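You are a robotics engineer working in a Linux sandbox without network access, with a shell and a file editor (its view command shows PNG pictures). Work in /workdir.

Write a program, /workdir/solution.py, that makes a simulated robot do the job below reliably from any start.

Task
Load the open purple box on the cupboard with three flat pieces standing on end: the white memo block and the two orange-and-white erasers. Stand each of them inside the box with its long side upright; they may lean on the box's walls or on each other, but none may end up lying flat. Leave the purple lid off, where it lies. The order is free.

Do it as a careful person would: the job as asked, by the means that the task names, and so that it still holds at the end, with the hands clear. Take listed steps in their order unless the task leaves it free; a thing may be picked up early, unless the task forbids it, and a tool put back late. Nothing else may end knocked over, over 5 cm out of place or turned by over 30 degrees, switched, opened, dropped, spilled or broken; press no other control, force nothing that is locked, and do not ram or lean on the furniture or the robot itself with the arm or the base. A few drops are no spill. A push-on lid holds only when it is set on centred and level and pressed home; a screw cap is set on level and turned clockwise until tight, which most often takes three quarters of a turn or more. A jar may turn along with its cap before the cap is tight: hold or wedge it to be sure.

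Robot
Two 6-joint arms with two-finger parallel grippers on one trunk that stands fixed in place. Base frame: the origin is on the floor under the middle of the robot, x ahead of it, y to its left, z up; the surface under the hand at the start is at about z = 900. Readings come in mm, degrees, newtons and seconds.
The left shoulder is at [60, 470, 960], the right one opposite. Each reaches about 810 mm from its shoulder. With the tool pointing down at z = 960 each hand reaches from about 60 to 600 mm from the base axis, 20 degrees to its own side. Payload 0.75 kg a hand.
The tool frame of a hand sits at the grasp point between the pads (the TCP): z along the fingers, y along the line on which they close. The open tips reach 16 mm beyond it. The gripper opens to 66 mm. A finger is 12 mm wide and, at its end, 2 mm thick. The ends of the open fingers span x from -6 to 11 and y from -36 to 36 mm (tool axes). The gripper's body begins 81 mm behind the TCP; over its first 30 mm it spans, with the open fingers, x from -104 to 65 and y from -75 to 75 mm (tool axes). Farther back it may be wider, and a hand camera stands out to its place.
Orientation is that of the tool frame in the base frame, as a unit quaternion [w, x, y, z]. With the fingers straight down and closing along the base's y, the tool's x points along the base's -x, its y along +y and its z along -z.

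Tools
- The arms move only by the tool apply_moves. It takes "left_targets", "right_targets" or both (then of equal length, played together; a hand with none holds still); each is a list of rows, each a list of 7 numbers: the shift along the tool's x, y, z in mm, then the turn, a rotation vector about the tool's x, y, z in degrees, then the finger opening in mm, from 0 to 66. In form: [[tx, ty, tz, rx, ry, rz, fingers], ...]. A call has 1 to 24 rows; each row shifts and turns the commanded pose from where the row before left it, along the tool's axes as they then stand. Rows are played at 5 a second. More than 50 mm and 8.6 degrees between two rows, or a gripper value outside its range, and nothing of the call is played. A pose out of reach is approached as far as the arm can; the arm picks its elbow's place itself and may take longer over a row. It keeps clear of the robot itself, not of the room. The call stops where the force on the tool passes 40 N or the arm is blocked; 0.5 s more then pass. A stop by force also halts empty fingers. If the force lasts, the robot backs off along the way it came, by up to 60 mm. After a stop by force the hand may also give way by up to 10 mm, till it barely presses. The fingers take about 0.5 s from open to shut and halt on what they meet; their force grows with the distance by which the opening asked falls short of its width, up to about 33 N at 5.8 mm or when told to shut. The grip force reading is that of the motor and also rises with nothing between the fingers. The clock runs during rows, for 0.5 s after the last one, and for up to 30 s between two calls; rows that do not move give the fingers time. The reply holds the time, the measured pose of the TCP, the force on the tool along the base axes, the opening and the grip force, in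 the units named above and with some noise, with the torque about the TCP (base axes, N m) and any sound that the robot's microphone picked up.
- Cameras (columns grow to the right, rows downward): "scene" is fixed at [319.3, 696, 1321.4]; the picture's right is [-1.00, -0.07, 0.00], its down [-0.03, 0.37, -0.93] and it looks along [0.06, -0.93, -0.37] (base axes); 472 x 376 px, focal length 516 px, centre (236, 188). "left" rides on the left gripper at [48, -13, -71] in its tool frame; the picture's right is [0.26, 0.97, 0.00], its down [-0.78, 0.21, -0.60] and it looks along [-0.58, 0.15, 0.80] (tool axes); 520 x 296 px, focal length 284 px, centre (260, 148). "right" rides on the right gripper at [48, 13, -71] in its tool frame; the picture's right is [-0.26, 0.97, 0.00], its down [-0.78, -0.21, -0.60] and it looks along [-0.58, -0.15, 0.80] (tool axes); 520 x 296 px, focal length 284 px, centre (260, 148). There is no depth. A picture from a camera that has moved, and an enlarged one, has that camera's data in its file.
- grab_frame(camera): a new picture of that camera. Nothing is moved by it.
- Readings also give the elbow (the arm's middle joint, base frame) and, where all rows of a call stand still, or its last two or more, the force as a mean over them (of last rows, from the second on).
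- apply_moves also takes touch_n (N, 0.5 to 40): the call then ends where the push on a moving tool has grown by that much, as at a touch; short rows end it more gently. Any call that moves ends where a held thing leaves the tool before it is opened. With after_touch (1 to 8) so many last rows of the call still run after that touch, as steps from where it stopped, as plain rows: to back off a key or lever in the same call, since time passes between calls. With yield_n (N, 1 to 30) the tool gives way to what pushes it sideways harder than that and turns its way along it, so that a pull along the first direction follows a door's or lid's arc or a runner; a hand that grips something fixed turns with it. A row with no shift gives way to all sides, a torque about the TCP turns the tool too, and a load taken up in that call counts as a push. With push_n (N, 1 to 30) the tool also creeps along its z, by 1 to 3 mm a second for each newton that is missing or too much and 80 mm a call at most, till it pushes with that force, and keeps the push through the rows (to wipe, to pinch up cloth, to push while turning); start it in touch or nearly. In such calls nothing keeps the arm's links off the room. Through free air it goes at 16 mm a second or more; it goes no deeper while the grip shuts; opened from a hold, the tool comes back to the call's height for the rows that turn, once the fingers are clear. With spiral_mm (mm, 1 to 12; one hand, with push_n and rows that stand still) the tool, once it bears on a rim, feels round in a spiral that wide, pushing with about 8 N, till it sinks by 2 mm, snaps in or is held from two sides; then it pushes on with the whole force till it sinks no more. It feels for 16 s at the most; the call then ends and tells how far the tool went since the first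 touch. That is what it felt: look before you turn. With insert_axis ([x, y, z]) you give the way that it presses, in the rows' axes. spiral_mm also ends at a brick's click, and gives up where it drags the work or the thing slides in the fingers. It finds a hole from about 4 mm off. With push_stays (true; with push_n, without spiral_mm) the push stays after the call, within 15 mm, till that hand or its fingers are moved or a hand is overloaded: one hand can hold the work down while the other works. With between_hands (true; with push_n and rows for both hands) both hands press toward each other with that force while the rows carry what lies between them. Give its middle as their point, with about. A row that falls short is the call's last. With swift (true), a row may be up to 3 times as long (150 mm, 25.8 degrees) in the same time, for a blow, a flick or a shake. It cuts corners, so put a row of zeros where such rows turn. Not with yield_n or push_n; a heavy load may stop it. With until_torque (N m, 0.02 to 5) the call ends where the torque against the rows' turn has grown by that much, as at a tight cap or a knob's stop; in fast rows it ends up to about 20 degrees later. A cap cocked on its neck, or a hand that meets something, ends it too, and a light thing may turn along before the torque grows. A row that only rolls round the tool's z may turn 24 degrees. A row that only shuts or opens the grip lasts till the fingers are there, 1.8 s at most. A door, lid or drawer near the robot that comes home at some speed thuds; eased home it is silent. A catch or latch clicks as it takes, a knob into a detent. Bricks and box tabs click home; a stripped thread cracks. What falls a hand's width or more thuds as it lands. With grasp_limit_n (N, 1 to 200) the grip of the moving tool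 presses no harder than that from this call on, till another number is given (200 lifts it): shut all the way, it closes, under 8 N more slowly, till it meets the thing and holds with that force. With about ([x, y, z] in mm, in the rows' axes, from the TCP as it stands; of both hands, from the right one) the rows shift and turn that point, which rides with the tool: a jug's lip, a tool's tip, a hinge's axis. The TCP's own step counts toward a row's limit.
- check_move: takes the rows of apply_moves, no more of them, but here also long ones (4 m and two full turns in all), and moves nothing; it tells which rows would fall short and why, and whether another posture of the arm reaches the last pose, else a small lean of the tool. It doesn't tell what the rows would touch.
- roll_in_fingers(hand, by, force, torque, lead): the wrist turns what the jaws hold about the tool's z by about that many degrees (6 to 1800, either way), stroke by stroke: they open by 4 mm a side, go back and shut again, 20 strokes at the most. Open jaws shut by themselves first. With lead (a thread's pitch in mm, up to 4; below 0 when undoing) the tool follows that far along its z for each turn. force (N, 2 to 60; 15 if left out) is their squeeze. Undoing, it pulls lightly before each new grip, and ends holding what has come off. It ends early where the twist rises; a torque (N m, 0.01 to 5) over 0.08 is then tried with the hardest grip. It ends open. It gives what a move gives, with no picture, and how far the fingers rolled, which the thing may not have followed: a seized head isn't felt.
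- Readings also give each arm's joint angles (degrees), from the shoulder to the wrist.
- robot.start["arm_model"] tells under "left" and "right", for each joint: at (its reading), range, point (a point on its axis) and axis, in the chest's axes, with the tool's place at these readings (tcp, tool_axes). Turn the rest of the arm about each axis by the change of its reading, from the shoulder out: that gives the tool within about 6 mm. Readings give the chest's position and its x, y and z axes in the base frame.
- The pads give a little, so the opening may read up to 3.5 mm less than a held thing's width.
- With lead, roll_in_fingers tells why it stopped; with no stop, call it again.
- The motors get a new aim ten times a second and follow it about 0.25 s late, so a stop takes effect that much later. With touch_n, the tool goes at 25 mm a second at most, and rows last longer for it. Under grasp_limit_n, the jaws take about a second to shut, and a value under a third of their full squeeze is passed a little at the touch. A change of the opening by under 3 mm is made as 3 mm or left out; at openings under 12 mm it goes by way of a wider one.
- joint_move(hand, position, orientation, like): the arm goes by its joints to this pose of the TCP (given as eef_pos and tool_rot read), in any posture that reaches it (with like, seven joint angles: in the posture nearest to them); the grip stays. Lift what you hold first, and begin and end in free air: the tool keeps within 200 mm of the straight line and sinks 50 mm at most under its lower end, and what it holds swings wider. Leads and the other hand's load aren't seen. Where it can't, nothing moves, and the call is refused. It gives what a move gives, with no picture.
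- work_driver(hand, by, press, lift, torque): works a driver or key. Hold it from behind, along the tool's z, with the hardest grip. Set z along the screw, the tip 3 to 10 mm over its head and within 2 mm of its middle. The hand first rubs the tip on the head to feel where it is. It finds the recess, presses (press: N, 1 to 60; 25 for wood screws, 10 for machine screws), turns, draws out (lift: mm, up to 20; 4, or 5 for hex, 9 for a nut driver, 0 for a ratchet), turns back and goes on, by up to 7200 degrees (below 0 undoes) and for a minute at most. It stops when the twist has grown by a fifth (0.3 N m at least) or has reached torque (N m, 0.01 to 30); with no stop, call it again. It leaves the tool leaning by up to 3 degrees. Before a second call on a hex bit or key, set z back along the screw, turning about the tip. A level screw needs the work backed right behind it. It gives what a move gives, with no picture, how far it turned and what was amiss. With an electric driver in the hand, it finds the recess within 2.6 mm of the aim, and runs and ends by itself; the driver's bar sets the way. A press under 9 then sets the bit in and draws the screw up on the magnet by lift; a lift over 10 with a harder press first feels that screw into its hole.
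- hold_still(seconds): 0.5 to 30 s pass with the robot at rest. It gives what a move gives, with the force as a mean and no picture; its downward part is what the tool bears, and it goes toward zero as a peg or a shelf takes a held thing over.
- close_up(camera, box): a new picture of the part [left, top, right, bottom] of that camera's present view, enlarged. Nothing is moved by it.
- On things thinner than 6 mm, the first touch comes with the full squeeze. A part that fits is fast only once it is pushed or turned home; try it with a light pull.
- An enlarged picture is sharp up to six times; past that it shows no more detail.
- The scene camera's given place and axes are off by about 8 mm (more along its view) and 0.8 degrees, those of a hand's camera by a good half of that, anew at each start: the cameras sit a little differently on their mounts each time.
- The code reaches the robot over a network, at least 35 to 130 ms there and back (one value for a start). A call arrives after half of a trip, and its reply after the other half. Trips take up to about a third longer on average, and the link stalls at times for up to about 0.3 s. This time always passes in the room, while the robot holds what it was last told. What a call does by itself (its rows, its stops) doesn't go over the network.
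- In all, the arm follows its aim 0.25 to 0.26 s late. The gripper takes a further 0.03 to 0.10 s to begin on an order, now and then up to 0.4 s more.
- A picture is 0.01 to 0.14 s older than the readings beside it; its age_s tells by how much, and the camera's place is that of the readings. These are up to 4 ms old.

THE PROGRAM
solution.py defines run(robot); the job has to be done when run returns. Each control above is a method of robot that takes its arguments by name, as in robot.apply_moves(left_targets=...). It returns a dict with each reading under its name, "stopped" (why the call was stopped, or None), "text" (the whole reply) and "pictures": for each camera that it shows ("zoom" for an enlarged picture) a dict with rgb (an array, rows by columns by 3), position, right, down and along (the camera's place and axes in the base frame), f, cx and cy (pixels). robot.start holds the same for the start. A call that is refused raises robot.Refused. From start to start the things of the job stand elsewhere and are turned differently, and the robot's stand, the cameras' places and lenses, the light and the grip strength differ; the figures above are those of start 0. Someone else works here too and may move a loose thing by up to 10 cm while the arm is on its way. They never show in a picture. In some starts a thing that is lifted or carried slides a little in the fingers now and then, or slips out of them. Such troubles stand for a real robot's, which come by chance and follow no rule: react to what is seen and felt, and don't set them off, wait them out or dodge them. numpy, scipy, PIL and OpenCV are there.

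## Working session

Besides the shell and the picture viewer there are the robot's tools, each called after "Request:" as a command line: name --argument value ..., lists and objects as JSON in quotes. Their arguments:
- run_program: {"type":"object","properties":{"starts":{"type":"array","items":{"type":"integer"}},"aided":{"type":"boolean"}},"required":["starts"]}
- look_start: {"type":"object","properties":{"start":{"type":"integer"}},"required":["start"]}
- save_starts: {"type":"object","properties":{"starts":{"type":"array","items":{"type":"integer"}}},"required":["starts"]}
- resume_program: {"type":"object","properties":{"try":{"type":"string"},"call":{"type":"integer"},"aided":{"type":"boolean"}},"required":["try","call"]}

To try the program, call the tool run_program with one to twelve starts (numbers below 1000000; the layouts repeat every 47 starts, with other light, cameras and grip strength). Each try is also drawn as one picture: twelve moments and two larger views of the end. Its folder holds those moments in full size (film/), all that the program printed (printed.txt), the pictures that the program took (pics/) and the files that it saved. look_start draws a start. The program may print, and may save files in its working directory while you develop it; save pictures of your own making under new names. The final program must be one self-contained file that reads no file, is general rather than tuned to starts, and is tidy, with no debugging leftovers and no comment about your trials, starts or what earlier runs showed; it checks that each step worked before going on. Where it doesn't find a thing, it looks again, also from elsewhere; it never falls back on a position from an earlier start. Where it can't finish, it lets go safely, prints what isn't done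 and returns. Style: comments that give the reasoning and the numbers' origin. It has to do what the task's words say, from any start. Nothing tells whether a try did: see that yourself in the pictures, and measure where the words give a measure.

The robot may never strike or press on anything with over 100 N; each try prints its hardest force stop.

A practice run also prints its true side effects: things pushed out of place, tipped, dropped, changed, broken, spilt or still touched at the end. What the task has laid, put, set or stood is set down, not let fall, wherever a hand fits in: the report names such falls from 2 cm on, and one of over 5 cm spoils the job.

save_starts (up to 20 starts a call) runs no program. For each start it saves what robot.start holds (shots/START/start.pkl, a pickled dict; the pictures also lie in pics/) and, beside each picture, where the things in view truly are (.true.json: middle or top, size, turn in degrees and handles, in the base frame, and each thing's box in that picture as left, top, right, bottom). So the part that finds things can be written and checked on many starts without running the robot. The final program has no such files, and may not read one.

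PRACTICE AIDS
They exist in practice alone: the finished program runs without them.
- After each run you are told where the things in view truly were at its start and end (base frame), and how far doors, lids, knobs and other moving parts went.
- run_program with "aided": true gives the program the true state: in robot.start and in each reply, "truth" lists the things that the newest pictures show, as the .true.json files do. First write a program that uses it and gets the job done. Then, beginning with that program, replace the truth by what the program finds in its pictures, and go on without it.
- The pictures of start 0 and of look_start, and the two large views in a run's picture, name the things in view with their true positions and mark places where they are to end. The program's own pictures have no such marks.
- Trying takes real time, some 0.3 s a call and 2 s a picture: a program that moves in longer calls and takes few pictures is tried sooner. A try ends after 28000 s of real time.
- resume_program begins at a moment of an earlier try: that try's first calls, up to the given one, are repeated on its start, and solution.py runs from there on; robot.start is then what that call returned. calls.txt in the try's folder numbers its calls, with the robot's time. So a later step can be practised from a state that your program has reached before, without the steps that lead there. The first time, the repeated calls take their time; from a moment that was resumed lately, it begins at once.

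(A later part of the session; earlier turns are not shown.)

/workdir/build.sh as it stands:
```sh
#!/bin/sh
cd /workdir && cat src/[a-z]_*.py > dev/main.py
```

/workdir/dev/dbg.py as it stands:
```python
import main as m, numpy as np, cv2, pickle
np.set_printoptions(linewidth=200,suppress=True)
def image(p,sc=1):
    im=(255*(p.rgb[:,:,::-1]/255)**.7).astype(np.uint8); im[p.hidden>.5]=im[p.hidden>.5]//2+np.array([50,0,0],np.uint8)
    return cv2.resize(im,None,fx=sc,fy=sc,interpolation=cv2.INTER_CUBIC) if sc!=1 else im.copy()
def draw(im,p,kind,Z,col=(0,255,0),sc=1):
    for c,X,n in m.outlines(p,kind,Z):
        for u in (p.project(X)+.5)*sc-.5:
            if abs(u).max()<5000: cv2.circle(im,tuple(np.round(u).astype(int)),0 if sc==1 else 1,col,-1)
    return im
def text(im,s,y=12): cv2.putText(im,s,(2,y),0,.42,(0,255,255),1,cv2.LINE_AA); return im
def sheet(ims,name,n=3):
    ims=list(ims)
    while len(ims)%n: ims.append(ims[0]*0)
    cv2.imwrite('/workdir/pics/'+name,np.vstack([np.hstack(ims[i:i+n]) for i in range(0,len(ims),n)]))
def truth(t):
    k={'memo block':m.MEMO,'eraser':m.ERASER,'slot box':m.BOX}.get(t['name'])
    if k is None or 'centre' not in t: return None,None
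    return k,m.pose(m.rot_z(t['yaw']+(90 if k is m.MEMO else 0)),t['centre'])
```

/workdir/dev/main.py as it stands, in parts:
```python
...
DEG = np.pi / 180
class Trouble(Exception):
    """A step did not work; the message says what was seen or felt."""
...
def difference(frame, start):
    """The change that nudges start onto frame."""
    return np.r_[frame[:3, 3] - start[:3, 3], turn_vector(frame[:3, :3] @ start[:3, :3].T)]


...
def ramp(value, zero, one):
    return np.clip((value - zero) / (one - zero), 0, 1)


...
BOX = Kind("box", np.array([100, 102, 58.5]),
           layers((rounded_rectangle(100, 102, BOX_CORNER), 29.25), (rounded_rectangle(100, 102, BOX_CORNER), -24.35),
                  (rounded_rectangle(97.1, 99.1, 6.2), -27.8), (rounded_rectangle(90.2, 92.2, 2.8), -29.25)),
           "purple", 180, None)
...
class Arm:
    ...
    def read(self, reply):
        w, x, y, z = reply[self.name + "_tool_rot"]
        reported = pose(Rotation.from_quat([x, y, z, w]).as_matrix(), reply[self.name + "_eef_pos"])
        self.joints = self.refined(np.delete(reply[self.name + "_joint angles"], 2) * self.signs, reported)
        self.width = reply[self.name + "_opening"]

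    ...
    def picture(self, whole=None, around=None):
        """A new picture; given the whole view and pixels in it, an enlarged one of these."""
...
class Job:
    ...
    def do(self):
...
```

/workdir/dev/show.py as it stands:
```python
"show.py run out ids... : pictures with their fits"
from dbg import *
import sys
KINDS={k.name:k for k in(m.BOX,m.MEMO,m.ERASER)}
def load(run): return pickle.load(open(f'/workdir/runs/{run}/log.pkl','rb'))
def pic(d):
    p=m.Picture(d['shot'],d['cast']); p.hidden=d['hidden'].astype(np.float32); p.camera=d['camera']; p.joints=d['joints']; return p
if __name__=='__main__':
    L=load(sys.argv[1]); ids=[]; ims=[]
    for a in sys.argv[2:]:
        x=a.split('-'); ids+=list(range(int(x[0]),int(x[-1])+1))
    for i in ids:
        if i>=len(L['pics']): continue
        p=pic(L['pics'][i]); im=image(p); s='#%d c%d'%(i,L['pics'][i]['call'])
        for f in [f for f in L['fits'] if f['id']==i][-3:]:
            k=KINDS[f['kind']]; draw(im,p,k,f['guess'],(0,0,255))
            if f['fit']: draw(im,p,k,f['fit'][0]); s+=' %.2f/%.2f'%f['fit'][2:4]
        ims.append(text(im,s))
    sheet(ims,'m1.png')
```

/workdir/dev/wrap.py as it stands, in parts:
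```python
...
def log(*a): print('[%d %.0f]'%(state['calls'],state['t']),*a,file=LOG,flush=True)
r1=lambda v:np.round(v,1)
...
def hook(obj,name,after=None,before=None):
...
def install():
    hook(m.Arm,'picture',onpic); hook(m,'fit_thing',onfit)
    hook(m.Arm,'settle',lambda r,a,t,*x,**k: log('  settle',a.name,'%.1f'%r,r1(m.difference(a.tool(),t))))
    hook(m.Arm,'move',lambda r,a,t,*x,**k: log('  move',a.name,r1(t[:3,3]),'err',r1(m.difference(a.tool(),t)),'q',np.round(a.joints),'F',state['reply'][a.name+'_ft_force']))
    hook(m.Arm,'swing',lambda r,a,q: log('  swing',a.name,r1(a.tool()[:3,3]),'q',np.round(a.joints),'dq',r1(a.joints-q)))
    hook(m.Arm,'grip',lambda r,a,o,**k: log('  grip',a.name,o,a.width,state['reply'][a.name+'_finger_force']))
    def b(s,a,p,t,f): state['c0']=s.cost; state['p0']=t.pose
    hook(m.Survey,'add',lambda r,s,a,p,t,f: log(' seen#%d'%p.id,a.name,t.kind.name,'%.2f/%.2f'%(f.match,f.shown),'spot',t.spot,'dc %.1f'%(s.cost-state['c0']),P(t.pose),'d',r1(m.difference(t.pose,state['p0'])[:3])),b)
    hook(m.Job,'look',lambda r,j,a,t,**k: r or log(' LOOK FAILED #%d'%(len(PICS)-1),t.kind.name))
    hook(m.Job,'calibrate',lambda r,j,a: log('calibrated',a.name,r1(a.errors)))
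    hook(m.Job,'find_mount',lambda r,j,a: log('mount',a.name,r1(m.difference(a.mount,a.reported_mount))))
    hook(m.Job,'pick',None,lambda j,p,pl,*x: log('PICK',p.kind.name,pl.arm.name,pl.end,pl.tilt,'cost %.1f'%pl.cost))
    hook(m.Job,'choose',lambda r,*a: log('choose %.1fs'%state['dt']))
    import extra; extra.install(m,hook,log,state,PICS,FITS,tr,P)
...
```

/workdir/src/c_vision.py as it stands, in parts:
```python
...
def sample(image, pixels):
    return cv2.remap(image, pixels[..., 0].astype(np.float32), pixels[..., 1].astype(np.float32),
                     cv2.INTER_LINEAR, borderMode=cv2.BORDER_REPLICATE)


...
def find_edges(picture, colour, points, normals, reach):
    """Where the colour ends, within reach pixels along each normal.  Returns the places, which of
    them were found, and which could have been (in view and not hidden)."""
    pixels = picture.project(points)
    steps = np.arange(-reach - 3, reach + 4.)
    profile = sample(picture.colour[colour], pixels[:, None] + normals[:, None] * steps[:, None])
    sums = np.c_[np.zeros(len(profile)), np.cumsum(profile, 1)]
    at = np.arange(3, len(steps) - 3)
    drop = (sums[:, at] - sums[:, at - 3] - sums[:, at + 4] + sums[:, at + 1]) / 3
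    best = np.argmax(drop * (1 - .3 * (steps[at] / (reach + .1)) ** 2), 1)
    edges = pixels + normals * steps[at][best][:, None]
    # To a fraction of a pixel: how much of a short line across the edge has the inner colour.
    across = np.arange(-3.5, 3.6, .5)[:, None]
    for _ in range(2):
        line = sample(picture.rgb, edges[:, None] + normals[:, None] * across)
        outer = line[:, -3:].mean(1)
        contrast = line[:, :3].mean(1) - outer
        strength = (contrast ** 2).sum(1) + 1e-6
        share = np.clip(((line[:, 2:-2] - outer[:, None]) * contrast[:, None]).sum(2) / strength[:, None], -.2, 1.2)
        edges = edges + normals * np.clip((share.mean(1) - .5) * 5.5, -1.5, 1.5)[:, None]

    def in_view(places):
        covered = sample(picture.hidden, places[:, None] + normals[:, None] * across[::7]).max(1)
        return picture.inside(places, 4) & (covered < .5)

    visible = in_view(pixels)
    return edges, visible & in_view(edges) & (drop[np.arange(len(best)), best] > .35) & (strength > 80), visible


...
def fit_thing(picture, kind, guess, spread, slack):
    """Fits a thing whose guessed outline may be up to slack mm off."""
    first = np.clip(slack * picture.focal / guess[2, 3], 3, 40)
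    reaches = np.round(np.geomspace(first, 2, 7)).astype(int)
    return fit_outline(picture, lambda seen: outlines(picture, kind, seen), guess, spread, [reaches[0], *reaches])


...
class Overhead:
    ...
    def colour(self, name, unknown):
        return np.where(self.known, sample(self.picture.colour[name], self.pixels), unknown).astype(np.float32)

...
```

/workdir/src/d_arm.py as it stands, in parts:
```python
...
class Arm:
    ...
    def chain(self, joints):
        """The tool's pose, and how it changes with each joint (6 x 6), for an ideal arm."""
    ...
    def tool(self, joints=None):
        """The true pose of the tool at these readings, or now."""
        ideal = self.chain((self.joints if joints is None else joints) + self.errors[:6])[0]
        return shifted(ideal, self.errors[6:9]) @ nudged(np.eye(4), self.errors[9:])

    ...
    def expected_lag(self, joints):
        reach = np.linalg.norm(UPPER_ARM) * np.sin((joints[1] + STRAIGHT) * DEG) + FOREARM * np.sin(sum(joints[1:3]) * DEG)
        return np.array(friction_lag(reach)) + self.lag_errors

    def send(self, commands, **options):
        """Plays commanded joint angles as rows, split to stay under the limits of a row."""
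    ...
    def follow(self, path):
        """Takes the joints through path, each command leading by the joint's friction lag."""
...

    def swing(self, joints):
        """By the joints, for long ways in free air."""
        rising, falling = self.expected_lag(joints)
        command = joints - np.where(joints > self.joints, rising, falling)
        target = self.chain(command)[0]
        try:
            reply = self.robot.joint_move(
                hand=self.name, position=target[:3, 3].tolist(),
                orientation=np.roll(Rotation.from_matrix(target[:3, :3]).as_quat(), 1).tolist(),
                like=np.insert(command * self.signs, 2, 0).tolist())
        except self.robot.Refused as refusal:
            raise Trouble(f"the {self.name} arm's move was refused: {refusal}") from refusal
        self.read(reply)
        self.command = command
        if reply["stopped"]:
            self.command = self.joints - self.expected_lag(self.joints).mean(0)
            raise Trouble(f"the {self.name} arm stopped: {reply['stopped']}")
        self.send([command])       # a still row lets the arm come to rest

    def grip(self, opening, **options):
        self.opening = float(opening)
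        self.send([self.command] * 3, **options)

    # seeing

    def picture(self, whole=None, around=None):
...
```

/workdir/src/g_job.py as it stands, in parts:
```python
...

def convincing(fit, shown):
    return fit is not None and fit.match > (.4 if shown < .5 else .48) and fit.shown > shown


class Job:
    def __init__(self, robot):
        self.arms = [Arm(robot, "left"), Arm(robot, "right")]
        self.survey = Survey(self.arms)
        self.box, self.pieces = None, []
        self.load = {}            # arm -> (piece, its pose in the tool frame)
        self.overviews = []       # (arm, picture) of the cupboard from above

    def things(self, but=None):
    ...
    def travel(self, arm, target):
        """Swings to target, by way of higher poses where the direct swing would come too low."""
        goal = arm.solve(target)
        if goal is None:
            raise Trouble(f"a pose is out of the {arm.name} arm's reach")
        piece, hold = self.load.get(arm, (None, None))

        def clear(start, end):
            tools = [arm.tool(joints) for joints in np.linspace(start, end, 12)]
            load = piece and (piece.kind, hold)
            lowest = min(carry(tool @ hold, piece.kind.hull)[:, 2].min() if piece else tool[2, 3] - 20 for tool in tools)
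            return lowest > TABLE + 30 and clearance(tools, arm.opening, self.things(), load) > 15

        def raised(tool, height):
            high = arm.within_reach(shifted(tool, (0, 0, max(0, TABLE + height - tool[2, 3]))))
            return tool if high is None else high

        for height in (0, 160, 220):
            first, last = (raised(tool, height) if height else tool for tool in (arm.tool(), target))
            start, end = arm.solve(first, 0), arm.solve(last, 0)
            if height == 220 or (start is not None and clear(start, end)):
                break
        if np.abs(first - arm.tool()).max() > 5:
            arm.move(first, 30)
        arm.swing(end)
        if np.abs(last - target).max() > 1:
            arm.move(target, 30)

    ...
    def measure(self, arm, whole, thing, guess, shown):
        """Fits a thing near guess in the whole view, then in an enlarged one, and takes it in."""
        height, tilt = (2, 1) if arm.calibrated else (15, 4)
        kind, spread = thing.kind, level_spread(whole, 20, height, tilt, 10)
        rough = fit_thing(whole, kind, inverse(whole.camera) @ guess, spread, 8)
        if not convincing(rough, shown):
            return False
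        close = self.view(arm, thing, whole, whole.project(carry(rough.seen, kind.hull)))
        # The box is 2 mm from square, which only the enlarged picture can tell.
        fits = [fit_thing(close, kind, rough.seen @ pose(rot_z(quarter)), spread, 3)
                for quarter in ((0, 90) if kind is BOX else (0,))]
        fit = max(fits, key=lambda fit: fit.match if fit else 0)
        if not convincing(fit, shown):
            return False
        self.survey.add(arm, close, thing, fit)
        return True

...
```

View /workdir/pics/m1.png

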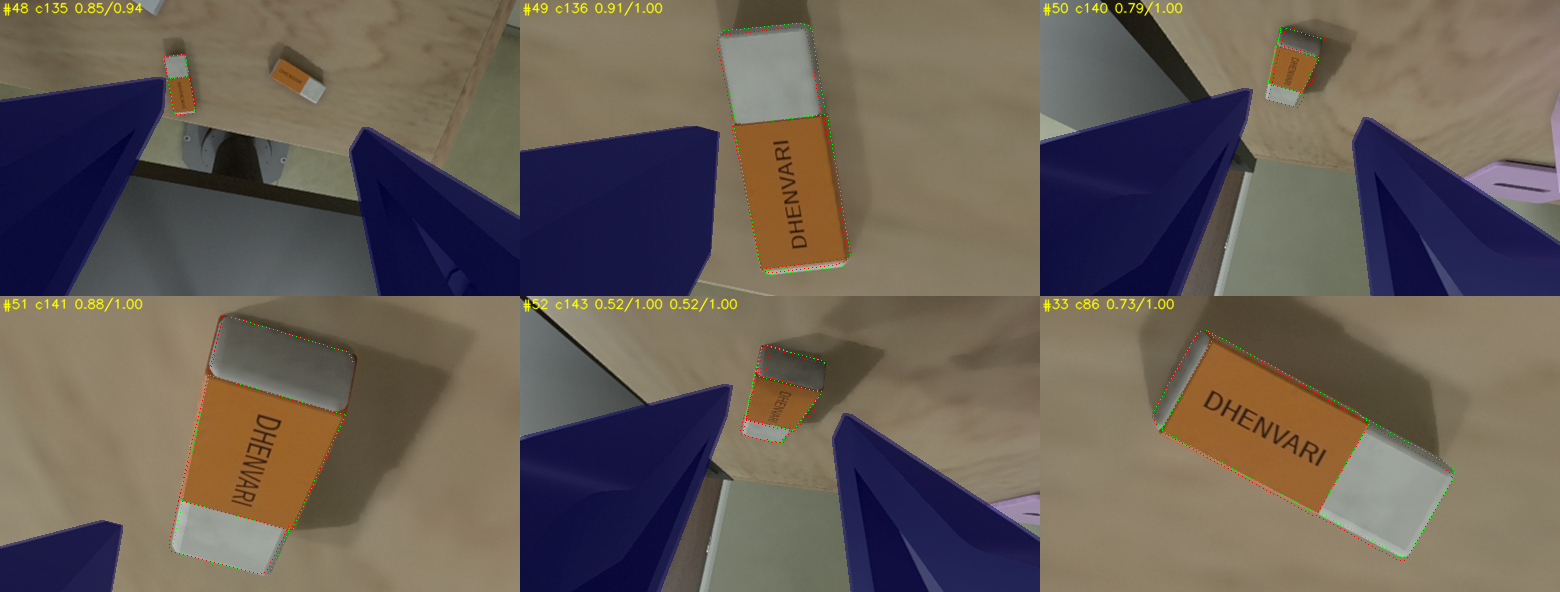

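```bash
cd /workdir; python3 - <<'E'
import re
p='src/c_vision.py'; s=open(p).read()
old=s[s.index("    profile = sample(picture.colour[colour]"):s.index("    best = np.argmax(drop")]
new='''    lines = pixels[:, None] + normals[:, None] * steps[:, None]
    at = np.arange(3, len(steps) - 3)

    def fall(profile):
        sums = np.cumsum(np.concatenate([0 * profile[:, :1], profile], 1), 1)
        return (sums[:, at] - sums[:, at - 3] - sums[:, at + 4] + sums[:, at + 1]) / 3

    drop = fall(sample(picture.colour[colour], lines))
    if reach <= 4:
        # A shadowed face takes on the wood's hue; this near the outline any contrast will do.
        drop += .45 * ramp(np.linalg.norm(fall(np.log(sample(picture.rgb, lines) + 8)), axis=2), .05, .3)
'''
s=s.replace(old,new); open(p,'w').write(s)
E
./build.sh; cd dev; cat > t6.py <<'E'
"refit logged fits"
from show import *
L=load(sys.argv[1])
for f in L['fits']:
    d=L['pics'][f['id']]; p=pic(d); k=KINDS[f['kind']]
    g=m.fit_thing(p,k,f['guess'],f['spread'],f['slack'])
    o=f['fit']
    W=g and d['camera']@g.seen
    print(f['id'],f['kind'][:4],f['slack'],o and '%.2f/%.2f'%o[2:4],'->',g and '%.2f/%.2f'%g[2:4], g and o and np.round(m.difference(g.seen,o[0]),1), g and (np.round(W[:3,3]), round(np.degrees(np.arccos(W[2,2])),1)))
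E
python3 t6.py 007_start7; python3 t6.py 008_start7 | head -30
```

```text
4 box 8 0.53/0.83 -> 0.54/0.83 [-0.  -0.4 14.1 -0.9  0.4  0. ] (array([ 591., -137.,  918.]), np.float64(2.6))
4 box 8 1.00/0.46 -> 1.00/0.46 [-0. -0.  0.  0. -0. -0.] (array([558.,  56., 935.]), np.float64(1.4))
5 box 8 0.87/0.74 -> 0.90/0.74 [-0.1  0.  -0.1 -0.2  0.1  0. ] (array([548.,  52., 940.]), np.float64(0.4))
6 box 3 0.90/0.76 -> 0.91/0.76 [ 0.   0.   0.2  0.6 -0.4  0. ] (array([548.,  52., 940.]), np.float64(1.9))
6 box 3 0.98/0.77 -> 0.99/0.77 [-0.  0.  0.  0. -0.  0.] (array([551.,  52., 935.]), np.float64(2.1))
7 box 8 0.76/0.83 -> 0.65/0.83 [-0.   0.1  0.2 -1.2  0.4  0.8] (array([536.,  49., 925.]), np.float64(2.4))
8 box 3 0.73/0.84 -> 0.74/0.84 [-0.  -0.   0.  -0.1  0.   0.1] (array([535.,  49., 927.]), np.float64(2.2))
8 box 3 0.89/0.83 -> 0.92/0.83 [-0.  -0.   0.1  0.   0.1  0. ] (array([535.,  48., 925.]), np.float64(3.0))
9 box 8 0.82/0.87 -> 0.81/0.87 [ 0. -0.  0.  0.  0. -0.] (array([543.,  56., 933.]), np.float64(3.5))
10 box 3 0.76/0.89 -> 0.77/0.89 [ 0.   0.   0.   0.1 -0.  -0. ] (array([543.,  56., 933.]), np.float64(3.1))
10 box 3 0.98/0.92 -> 0.99/0.92 [-0.  0.  0.  0.  0.  0.] (array([544.,  55., 930.]), np.float64(0.6))
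11 box 8 0.82/0.88 -> 0.82/0.88 [-0.  0.  0.  0. -0. -0.] (array([543.,  55., 931.]), np.float64(1.3))
12 box 3 0.74/0.89 -> 0.75/0.89 [ 0.   0.   0.   0.1  0.1 -0. ] (array([543.,  55., 931.]), np.float64(1.6))
12 box 3 0.88/0.88 -> 0.89/0.88 [-0. -0. -0. -0. -0.  0.] (array([544.,  54., 929.]), np.float64(0.8))
13 box 8 0.98/1.00 -> 0.98/1.00 [ 0.  0. -0.  0.  0. -0.] (array([543.,  57., 927.]), np.float64(2.8))
14 box 3 0.84/1.00 -> 0.84/1.00 [ 0.  0.  0.  0.  0. -0.] (array([544.,  56., 926.]), np.float64(3.7))
14 box 3 1.00/1.00 -> 1.00/1.00 [ 0.  0. -0.  0. -0. -0.] (array([542.,  56., 929.]), np.float64(0.6))
15 box 8 0.87/0.97 -> 0.87/0.97 [-0.  0. -0.  0.  0.  0.] (array([542.,  55., 928.]), np.float64(2.8))
16 box 3 0.84/1.00 -> 0.84/1.00 [ 0.  0. -0. -0.  0.  0.] (array([541.,  54., 929.]), np.float64(1.7))
16 box 3 0.97/1.00 -> 0.97/1.00 [-0.  0.  0.  0.  0. -0.] (array([542.,  53., 930.]), np.float64(0.4))
17 box 8 0.65/0.95 -> 0.65/0.94 [ 0.1 -0.1  0.2  0.1 -0.1 -0. ] (array([546.,  45., 934.]), np.float64(3.9))
18 box 3 0.62/0.95 -> 0.64/0.95 [ 0.  -0.1  0.1  0.   0.  -0. ] (array([545.,  45., 934.]), np.float64(3.8))
18 box 3 0.94/0.94 -> 0.98/0.94 [ 0.  0.  0. -0.  0.  0.] (array([545.,  44., 933.]), np.float64(1.3))
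19 box 8 0.84/1.00 -> 0.86/1.00 [-0.  -0.   0.  -0.1 -0.1 -0. ] (array([543.,  49., 926.]), np.float64(1.3))
20 box 3 0.61/1.00 -> 0.65/1.00 [-0.2  0.1  0.3  0.1 -0.4  0.1] (array([542.,  49., 927.]), np.float64(3.3))
20 box 3 0.95/1.00 -> 0.95/1.00 [ 0.  0. -0.  0.  0.  0.] (array([542.,  50., 928.]), np.float64(0.5))
21 box 8 0.87/0.93 -> 0.87/0.93 [-0.  0. -0.  0.  0. -0.] (array([545.,  49., 930.]), np.float64(4.1))
22 box 3 0.83/0.94 -> 0.85/0.94 [-0.   0.  -0.   0.1  0.  -0. ] (array([545.,  49., 930.]), np.float64(4.2))
22 box 3 0.95/0.94 -> 0.98/0.94 [-0.  0. -0. -0. -0. -0.] (array([545.,  50., 929.]), np.float64(0.2))
23 box 8 0.81/1.00 -> 0.86/1.00 [ 0.  -0.1  0.2 -0.   0.2  0.2] (array([545.,  52., 930.]), np.float64(1.6))
24 box 3 0.71/1.00 -> 0.74/1.00 [ 0.  -0.1  0.2 -0.1  0.2  0.1] (array([545.,  51., 930.]), np.float64(2.2))
24 box 3 0.83/1.00 -> 0.87/1.00 [ 0.  -0.   0.1 -0.   0.1  0.1] (array([546.,  51., 928.]), np.float64(0.6))
25 box 8 0.91/1.00 -> 0.92/1.00 [ 0. -0.  0. -0. -0. -0.] (array([546.,  50., 928.]), np.float64(1.7))
26 box 3 0.77/1.00 -> 0.77/1.00 [-0. -0.  0. -0. -0.  0.] (array([546.,  50., 929.]), np.float64(1.6))
26 box 3 0.97/1.00 -> 0.97/1.00 [ 0.  0. -0.  0. -0.  0.] (array([546.,  51., 929.]), np.float64(0.2))
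27 box 8 0.88/1.00 -> 0.88/1.00 [ 0.   0.  -0.   0.   0.1 -0. ] (array([546.,  52., 929.]), np.float64(3.0))
28 box 3 0.67/1.00 -> 0.72/1.00 [ 0.1 -0.   0.1  0.1  0.4  0.1] (array([546.,  52., 929.]), np.float64(3.2))
28 box 3 0.81/1.00 -> 0.80/1.00 [-0. -0.  0. -0. -0.  0.] (array([545.,  52., 931.]), np.float64(3.3))
29 memo 8 1.00/1.00 -> 1.00/1.00 [-0. -0. -0. -0.  0.  0.] (array([435., 196., 909.]), np.float64(0.5))
30 memo 3 1.00/1.00 -> 1.00/1.00 [ 0. -0. -0. -0. -0.  0.] (array([435., 196., 908.]), np.float64(0.7))
32 eras 8 0.84/1.00 -> 0.89/1.00 [-0.   0.1  0.1  0.1  0.1 -0.2] (array([365.,   8., 905.]), np.float64(1.3))
33 eras 3 0.73/1.00 -> 0.74/1.00 [-0.   0.   0.1 -0.2 -0.  -0.1] (array([366.,   8., 906.]), np.float64(2.2))
32 eras 8 0.49/1.00 -> 0.53/1.00 [ 0.1 -0.2 -0.4  0.1  0.2 -0.2] (array([330., 133., 901.]), np.float64(0.9))
34 eras 8 0.59/1.00 -> 0.73/1.00 [-0.2 -1.  -1.  -0.2 -0.  -0.1] (array([332., 131., 901.]), np.float64(1.6))
48 eras 8 0.85/0.94 -> 0.98/0.94 [-0.1 -0.2  0.4  0.3  0.1  0.1] (array([331., 134., 898.]), np.float64(1.4))
49 eras 3 0.91/1.00 -> 0.93/1.00 [ 0.  -0.  -0.   0.   0.1  0. ] (array([332., 132., 907.]), np.float64(1.6))
50 eras 8 0.79/1.00 -> 0.83/1.00 [ 0.  -0.3  1.3 -0.2  0.   0. ] (array([363.,   6., 904.]), np.float64(1.0))
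51 eras 3 0.88/1.00 -> 0.91/1.00 [ 0. -0.  0. -0.  0.  0.] (array([364.,   5., 904.]), np.float64(0.8))
52 eras 8 0.52/1.00 -> 0.75/1.00 [ 0.2 -0.1  1.7 -0.3  0.  -0.3] (array([365.,   6., 905.]), np.float64(0.4))
52 eras 8 0.52/1.00 -> 0.62/1.00 [ 0.  -0.   0.2 -0.  -0.  -0.1] (array([365.,   8., 906.]), np.float64(0.4))
4 box 8 0.78/0.93 -> 0.73/0.91 [-2.1 -6.7 17.2 13.   2.2 -1.4] (array([ 612., -125.,  847.]), np.float64(19.9))
5 box 3 0.57/0.94 -> 0.58/0.94 [-0.1 -0.1  0.3  0.2  0.1  0. ] (array([ 599., -128.,  861.]), np.float64(1.7))
5 box 3 0.57/0.94 -> 0.57/0.94 [ 0.   0.  -0.1 -0.3 -0.2 -0. ] (array([ 605., -126.,  855.]), np.float64(1.7))
6 box 8 0.65/0.76 -> 0.81/0.75 [-2.4  0.3  1.7 -2.  -5.   1.2] (array([ 594., -150.,  911.]), np.float64(1.0))
7 box 3 0.64/0.77 -> 0.67/0.77 [ 0.  -0.  -0.   0.   0.1 -0. ] (array([ 596., -153.,  913.]), np.float64(7.4))
7 box 3 0.61/0.78 -> 0.77/0.76 [-1.9  0.5  1.7 -0.8 -5.1  0.7] (array([ 595., -151.,  910.]), np.float64(5.4))
8 box 8 0.48/0.55 -> 0.40/0.51 [ 1.1 -2.1 -2.7 12.5  1.5  3.8] (array([ 603., -155.,  954.]), np.float64(16.5))
9 box 3 0.50/0.59 -> 0.50/0.59 [ 0. -0. -0. -0.  0. -0.] (array([ 601., -154.,  952.]), np.float64(5.9))
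9 box 3 0.50/0.59 -> 0.50/0.59 [-0. -0.  0.  0. -0.  0.] (array([ 602., -153.,  949.]), np.float64(5.9))
10 box 8 0.72/0.95 -> 0.72/0.95 [-0.  0.  0. -0.  0. -0.] (array([ 585., -146.,  935.]), np.float64(5.4))
11 box 3 0.62/0.97 -> 0.62/0.96 [-0.1 -0.   0.1  0.1 -0.1 -0. ] (array([ 585., -146.,  935.]), np.float64(5.6))
11 box 3 1.00/0.94 -> 1.00/0.94 [ 0.  0.  0. -0.  0.  0.] (array([ 587., -145.,  936.]), np.float64(4.1))
12 box 8 1.00/0.87 -> 1.00/0.87 [-0. -0.  0.  0.  0.  0.] (array([ 562., -142.,  928.]), np.float64(0.8))
13 box 3 1.00/0.87 -> 1.00/0.87 [-0. -0.  0.  0.  0.  0.] (array([ 563., -142.,  928.]), np.float64(0.7))
13 box 3 0.86/0.87 -> 0.86/0.87 [ 0. -0.  0.  0.  0.  0.] (array([ 562., -141.,  929.]), np.float64(5.0))
14 box 8 0.58/0.86 -> 0.58/0.86 [ 0. -0.  0.  0.  0. -0.] (array([ 565., -145.,  928.]), np.float64(0.6))
15 box 3 0.58/0.87 -> 0.58/0.87 [ 0.  0.  0.  0.  0. -0.] (array([ 565., -145.,  928.]), np.float64(0.7))
15 box 3 0.57/0.87 -> 0.57/0.87 [ 0. -0.  0.  0. -0. -0.] (array([ 564., -145.,  929.]), np.float64(2.3))
16 box 8 0.55/0.92 -> 0.55/0.92 [ 0.1  0.  -0.   0.1 -0.1 -0. ] (array([ 565., -136.,  923.]), np.float64(1.5))
17 box 3 0.53/0.94 -> 0.53/0.94 [ 0.   0.   0.   0.  -0.1 -0. ] (array([ 565., -136.,  923.]), np.float64(0.5))
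17 box 3 0.54/0.95 -> 0.54/0.95 [-0.  0.  0. -0.  0.  0.] (array([ 566., -131.,  920.]), np.float64(0.6))
18 box 8 0.60/1.00 -> 0.60/1.00 [-0. -0. -0.  0. -0. -0.] (array([ 596., -170.,  858.]), np.float64(0.7))
19 box 3 0.59/1.00 -> 0.60/1.00 [-0.2  0.1 -0.5  0.   0.3 -0. ] (array([ 595., -168.,  859.]), np.float64(1.0))
19 box 3 0.79/1.00 -> 0.80/1.00 [-0.  -0.   0.  -0.   0.1 -0. ] (array([ 597., -174.,  854.]), np.float64(1.2))
```

```bash
cd /workdir/dev; python3 show.py 007_start7 4 24 28 32 34 27
```

```text
(no output)
```

View /workdir/pics/m1.png

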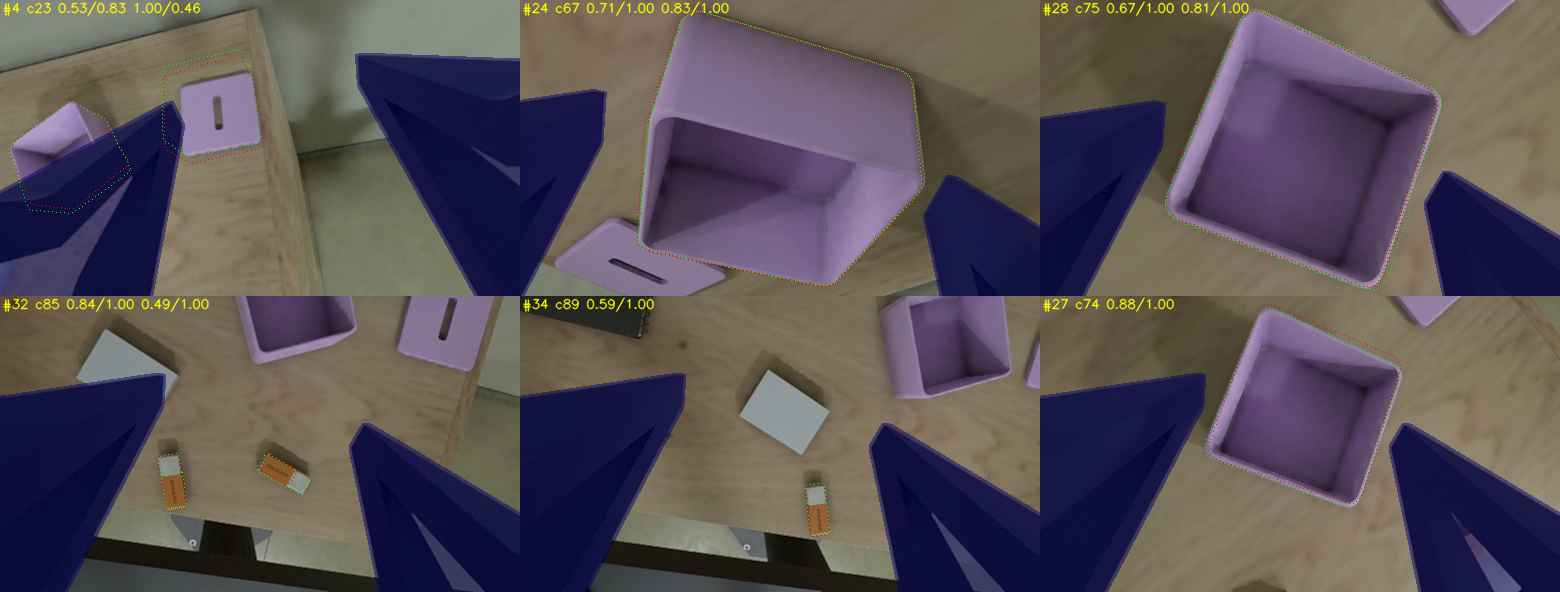

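```bash
cd /workdir; python3 - <<'E'
p='src/g_job.py'; s=open(p).read()
old=s[s.index("def convincing"):s.index("class Job")]
s=s.replace(old,'''def convincing(fit, match, shown):
    return fit is not None and fit.match > match and fit.shown > shown


''')
s=s.replace("if not convincing(rough, shown):","if not convincing(rough, .4, shown):")
s=s.replace('''        if not convincing(fit, shown):
            return False
''','''        if not convincing(fit, .8 if kind is BOX else .55, shown):
            return False
        # Seen from above, the lid has the box's outline, but it lies 50 mm lower.
        place = close.camera @ fit.seen
        if abs(place[2, 3] - guess[2, 3]) > (8 if arm.calibrated else 25) or place[2, 2] < np.cos(10 * DEG):
            return False
''')
open(p,'w').write(s)
E
./build.sh
```

```text
(no output)
```

Request:
run_program --starts '[7,13]' --aided true

```text
start 7: the program ran to its end; ended at 116 s after 110 calls; force stops 0; side effects: eraser is still touched; picture: runs/009_start7/film.png
truly, at the start (base frame, mm): memo block middle [433.0, 196.0, 907.0], turned 160.0 degrees; eraser middle [329.0, 132.0, 906.0], turned 19.0 degrees; eraser middle [362.0, 8.0, 906.0], turned -106.0 degrees; notebook middle [580.0, 430.0, 906.0], turned 90.0 degrees; slot box middle [544.0, 50.0, 929.0], turned -63.0 degrees; book middle [543.0, 576.0, 1017.0], turned -90.0 degrees; slotted lid middle [580.0, -140.0, 904.0], turned 0.0 degrees; book middle [543.0, 613.0, 1017.0], turned -90.0 degrees
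truly, at the end (base frame, mm): memo block middle [433.0, 196.0, 907.0], turned 160.0 degrees; eraser middle [329.0, 132.0, 906.0], turned 19.0 degrees; eraser middle [364.0, 14.0, 1024.0], turned -106.0 degrees; slot box middle [544.0, 50.0, 929.0], turned -63.0 degrees; slotted lid middle [580.0, -140.0, 904.0], turned 0.0 degrees
truly, parts that move: right cupboard door slides from 0 (shut) to 335 (open) mm: 0 at the start, 0 to 0 on the way, 0 at the end
Traceback (most recent call last):
Refused: it found no way there; nothing moved

The above exception was the direct cause of the following exception:

Traceback (most recent call last):
  File "/workdir/dev/wrap.py", line 28, in g
    try: r=f(*a,**k)
           ~^^^^^^^^
  File "/workdir/dev/main.py", line 597, in swing
    raise Trouble(f"the {self.name} arm's move was refused: {refusal}") from refusal
main.Trouble: the left arm's move was refused: it found no way there; nothing moved
done t 115.0 calls 109

start 13: the program ran to its end; ended at 110 s after 112 calls; force stops 0; side effects: eraser is still touched; picture: runs/009_start13/film.png
truly, at the start (base frame, mm): memo block middle [619.0, 121.0, 907.0], turned 3.0 degrees; eraser middle [526.0, 188.0, 906.0], turned -8.0 degrees; eraser middle [341.0, -67.0, 906.0], turned -126.0 degrees; slot box middle [557.0, -22.0, 929.0], turned 48.0 degrees; slotted lid middle [580.0, -190.0, 904.0], turned 0.0 degrees; notebook middle [580.0, 380.0, 906.0], turned 90.0 degrees; book middle [543.0, 526.0, 1017.0], turned -90.0 degrees
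truly, at the end (base frame, mm): memo block middle [619.0, 121.0, 907.0], turned 3.0 degrees; eraser middle [521.0, 188.0, 1023.0], turned -8.0 degrees; eraser middle [341.0, -67.0, 906.0], turned -126.0 degrees; notebook middle [580.0, 380.0, 906.0], turned 90.0 degrees; slot box middle [557.0, -22.0, 929.0], turned 48.0 degrees; slotted lid middle [580.0, -190.0, 904.0], turned 0.0 degrees
Traceback (most recent call last):
Refused: it found no way there; nothing moved

The above exception was the direct cause of the following exception:

Traceback (most recent call last):
  File "/workdir/dev/wrap.py", line 28, in g
    try: r=f(*a,**k)
           ~^^^^^^^^
  File "/workdir/dev/main.py", line 597, in swing
    raise Trouble(f"the {self.name} arm's move was refused: {refusal}") from refusal
main.Trouble: the left arm's move was refused: it found no way there; nothing moved
done t 108.8 calls 111
```

```bash
cd /workdir; for r in 009_start7 009_start13; do grep -A14 PICK runs/$r/log.txt | cut -c1-330; tail -2 runs/$r/calls.txt | cut -c1-400; done; cd dev; N=$(python3 -c "
import pickle;print(len(pickle.load(open('/workdir/runs/009_start7/log.pkl','rb'))['pics']))"); python3 show.py 009_start7 $((N-6))-$N
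```

```text
[88 91] PICK eraser left 1 35 cost 0.0
[90 99]   swing left [388.3  73.2 978.9] q [-39.  23.  80. -35.  67.  79.] dq [ 0.   0.9 -0.2  0.3 -0.1  0.3]
[91 101]   grip left 38.0 38.1 0.0
[93 101]  seen#37 left eraser 0.91/1.00 spot 2 dc 15.8 [364.2   5.5 904.6] yaw -106.3 tilt 0.9 d [-1.6 -3.2 -1.5]
[94 103]   move left [373.1  35.9 935.7] err [ 0.8  1.1  0.2  0.2 -0.2 -0.1] q [-44.  27.  83. -36.  58.  80.] F [2.5, -0.5, 6.8]
[99 108]   settle left 0.9 [ 0.2 -0.9  0.3 -0.2 -0.   0.1]
[101 108]  seen#39 left eraser 0.92/1.00 spot 2 dc 2.9 [364.5   8.2 906.2] yaw -106.1 tilt 0.1 d [0.3 2.7 1.6]
[102 110]   move left [371.9  34.  920.1] err [ 0.1  0.3 -0.5 -0.1  0.  -0.2] q [-44.  28.  84. -37.  56.  81.] F [2.2, -0.7, 7.9]
[102 110]   settle left 0.6 [ 0.1  0.3 -0.5 -0.1  0.  -0.2]
[103 111]   grip left 0 21.0 21.0
[105 111]  hold#41 0.85/0.64 [-0.5 -0.6 -0.2  0.   0.1 -0.2] expect [364.5   8.2 906.2] yaw -106.1 tilt 0.1 w 21.0 memo[433, 196, 907] y160.0 t0; eras[329, 132, 906] y19.0 t0; eras[361, 8, 906] y-106.0 t0;
[106 113]   move left [373.2  38.4 937.7] err [-0.4  1.7 -8.5  0.6  0.4 -0.4] q [-44.  27.  84. -35.  58.  79.] F [-0.3, 0.2, -8.8]
[107 115]   move left [ 373.2   38.4 1037.7] err [ 0.2  2.1 -0.8  0.2 -0.2  0.4] q [-44.  22.  71. -31.  71.  68.] F [0.4, -3.7, -8.0]
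[109 115]  hold#43 0.94/0.63 [-0.9 -0.5  0.3 -0.  -0.  -0.1] expect [ 366.9   14.7 1023.2] yaw -105.6 tilt 0.6 w 21.0 memo[433, 196, 907] y160.0 t0; eras[329, 132, 906] y19.0 t0; eras[364, 14, 1023] y-106.0 t1;
[109 115] TROUBLE in swing the left arm's move was refused: it found no way there; nothing moved
108 115.1 s grab_frame
109 115.3 s close_up
[86 84] PICK eraser left 1 35 cost 0.0
[88 90]   swing left [457.9 191.3 983.9] q [-44.   9. 101.  33.  43. -46.] dq [-0.1  0.2  0.1  0.2 -0.2 -0.1]
[89 91]   grip left 38.0 38.0 0.1
[91 91]  seen#37 left eraser 0.95/1.00 spot 2 dc 4.8 [522.8 181.5 906.5] yaw -8.5 tilt 0.4 d [-1.9  1.3  1.1]
[92 94]   move left [491.7 186.3 937.9] err [ 0.7 -0.9 -3.4  0.5  0.3 -0.1] q [-41.  18.  98.  35.  38. -47.] F [-11.2, 8.4, 1.5]
[97 98]   settle left 1.6 [0.2 1.1 1.2 0.2 0.2 0.1]
[99 98]  seen#39 left eraser 0.97/1.00 spot 2 dc 4.6 [522.3 181.9 906.4] yaw -8.2 tilt 0.5 d [-0.5  0.4 -0.1]
[100 100]   move left [495.7 185.6 920.2] err [ 0.5  0.7  0.5  0.  -0.2  0.4] q [-41.  20.  98.  38.  36. -50.] F [-0.2, 0.3, 5.5]
[104 104]   settle left 0.5 [ 0.1  0.1  0.5 -0.1 -0.   0.1]
[105 106]   grip left 0 21.1 17.6
[107 106]  hold#41 0.95/0.65 [-1.5  1.1  1.3 -0.1 -0.7  0. ] expect [522.3 181.9 906.4] yaw -8.2 tilt 0.5 w 21.1 memo[619, 121, 907] y3.0 t0; eras[527, 188, 906] y-8.0 t0; eras[341, -67, 906] y-126.0 t0;
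[108 107]   move left [491.1 186.2 937.8] err [-0.1  0.7  0.6 -0.1 -0.2  0.2] q [-42.  18.  98.  37.  38. -48.] F [2.5, -1.3, -8.2]
[109 109]   move left [ 491.1  186.2 1037.8] err [-0.2 -0.9 -0.9  0.2  0.2 -0.1] q [-42.  13.  85.  28.  54. -37.] F [1.7, 0.6, -9.2]
[111 109]  hold#43 0.90/0.65 [-1.4  1.1  1.2 -0.3 -0.6 -0.1] expect [ 516.5  180.6 1021.6] yaw -8.4 tilt 0.5 w 21.1 memo[619, 121, 907] y3.0 t0; eras[521, 188, 1022] y-8.0 t0; eras[341, -67, 906] y-126.0 t0;
[111 109] TROUBLE in swing the left arm's move was refused: it found no way there; nothing moved
110 108.8 s grab_frame
111 108.9 s close_up
```

View /workdir/pics/m1.png

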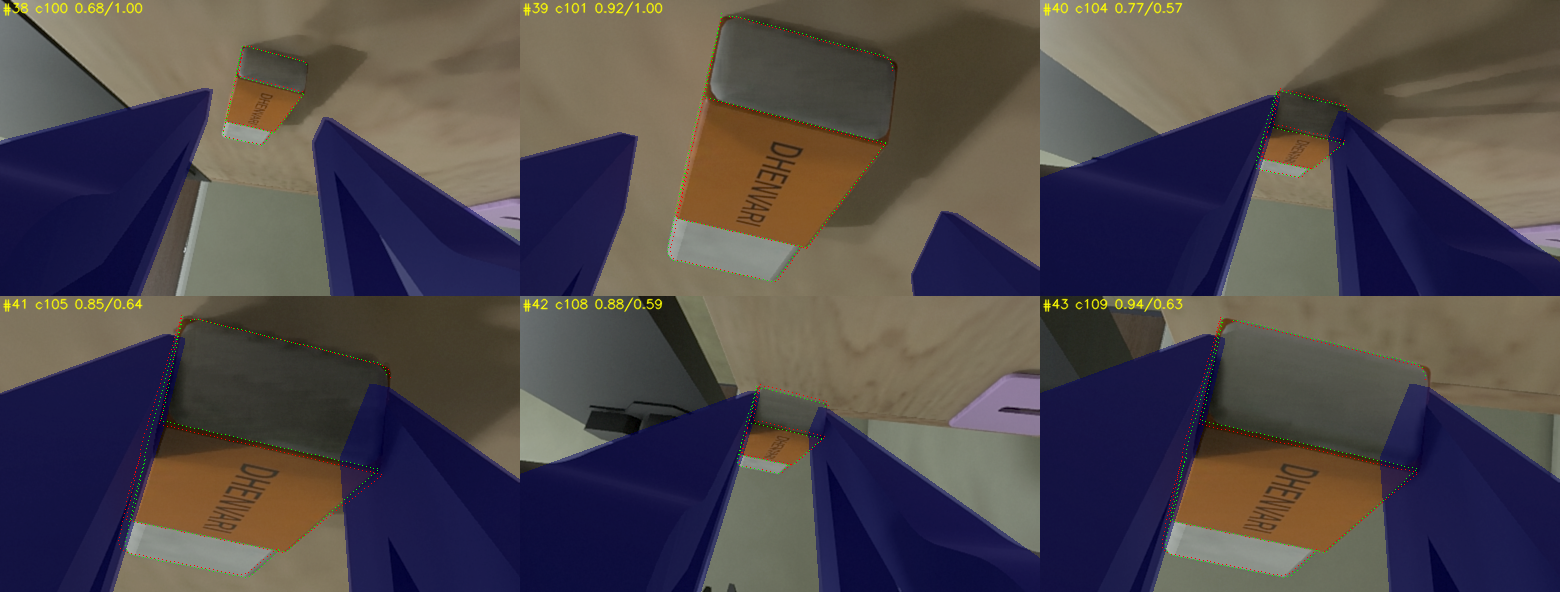

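```bash
cd /workdir; python3 - <<'E'
p='src/d_arm.py'; s=open(p).read()
old=s[s.index("    def swing(self"):s.index("    def grip(self")]
new='''    def swing(self, joints):
        """By the joints, for long ways in free air."""
        count = int(np.abs(joints - self.joints).max() / 5) + 2
        self.follow(np.linspace(self.joints, joints, count)[1:])

    def jump(self, joints):
        """The robot's own joint move, which also brings its command and ours back into step."""
        rising, falling = self.expected_lag(joints)
        command = joints - np.where(joints > self.joints, rising, falling)
        target = self.chain(command)[0]
        try:
            reply = self.robot.joint_move(
                hand=self.name, position=target[:3, 3].tolist(),
                orientation=np.roll(Rotation.from_matrix(target[:3, :3]).as_quat(), 1).tolist(),
                like=np.insert(command * self.signs, 2, 0).tolist())
        except self.robot.Refused:
            return self.swing(joints)
        self.read(reply)
        self.command = command
        if reply["stopped"]:
            self.command = self.joints - self.expected_lag(self.joints).mean(0)
            raise Trouble(f"the {self.name} arm stopped: {reply['stopped']}")
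        self.send([command])       # a still row lets the arm come to rest

'''
s=s.replace(old,new); open(p,'w').write(s)
p='src/g_job.py'; s=open(p).read()
s=s.replace("        arm.swing(end)\n","        (arm.swing if piece else arm.jump)(end)\n")
open(p,'w').write(s)
p='dev/wrap.py'; s=open(p).read()
s=s.replace("    hook(m.Arm,'grip'","    hook(m.Arm,'jump',lambda r,a,q: log('  jump',a.name,r1(a.tool()[:3,3]),'q',np.round(a.joints),'dq',r1(a.joints-q)))\n    hook(m.Arm,'grip'")
open(p,'w').write(s)
E
./build.sh
```

```text
(no output)
```

Request:
run_program --starts '[7,13]' --aided true

```text
start 7: the program ran to its end; ended at 274 s after 255 calls; force stops 0; side effects: none; picture: runs/010_start7/film.png
truly, at the start (base frame, mm): memo block middle [433.0, 196.0, 907.0], turned 160.0 degrees; eraser middle [329.0, 132.0, 906.0], turned 19.0 degrees; eraser middle [362.0, 8.0, 906.0], turned -106.0 degrees; notebook middle [580.0, 430.0, 906.0], turned 90.0 degrees; slot box middle [544.0, 50.0, 929.0], turned -63.0 degrees; book middle [543.0, 576.0, 1017.0], turned -90.0 degrees; slotted lid middle [580.0, -140.0, 904.0], turned 0.0 degrees; book middle [543.0, 613.0, 1017.0], turned -90.0 degrees
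truly, at the end (base frame, mm): memo block middle [549.0, 36.0, 945.0], turned -153.0 degrees; slot box top [544.0, 50.0, 904.0], turned -62.0 degrees; eraser middle [577.0, 31.0, 935.0], turned 117.0 degrees; eraser middle [544.0, 12.0, 935.0], turned 117.0 degrees; notebook middle [580.0, 430.0, 906.0], turned 90.0 degrees
truly, parts that move: right cupboard door slides from 0 (shut) to 335 (open) mm: 0 at the start, 0 to 0 on the way, 0 at the end
done t 274.0 calls 255

start 13: the program ran to its end; ended at 235 s after 227 calls; force stops 0; side effects: memo block is still touched; picture: runs/010_start13/film.png
truly, at the start (base frame, mm): memo block middle [619.0, 121.0, 907.0], turned 3.0 degrees; eraser middle [526.0, 188.0, 906.0], turned -8.0 degrees; eraser middle [341.0, -67.0, 906.0], turned -126.0 degrees; slot box middle [557.0, -22.0, 929.0], turned 48.0 degrees; slotted lid middle [580.0, -190.0, 904.0], turned 0.0 degrees; notebook middle [580.0, 380.0, 906.0], turned 90.0 degrees; book middle [543.0, 526.0, 1017.0], turned -90.0 degrees
truly, at the end (base frame, mm): memo block middle [524.0, 16.0, 1031.0], turned -137.0 degrees; eraser middle [574.0, -57.0, 935.0], turned -167.0 degrees; eraser middle [566.0, 19.0, 935.0], turned 43.0 degrees; slot box middle [556.0, -22.0, 929.0], turned 48.0 degrees; slotted lid middle [580.0, -190.0, 904.0], turned 0.0 degrees; notebook middle [580.0, 380.0, 906.0], turned 90.0 degrees
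Traceback (most recent call last):
  File "/workdir/dev/wrap.py", line 28, in g
    try: r=f(*a,**k)
           ~^^^^^^^^
  File "/workdir/dev/main.py", line 571, in move
    raise Trouble(f"a straight way is out of the {self.name} arm's reach")
main.Trouble: a straight way is out of the left arm's reach
done t 235.0 calls 227
```

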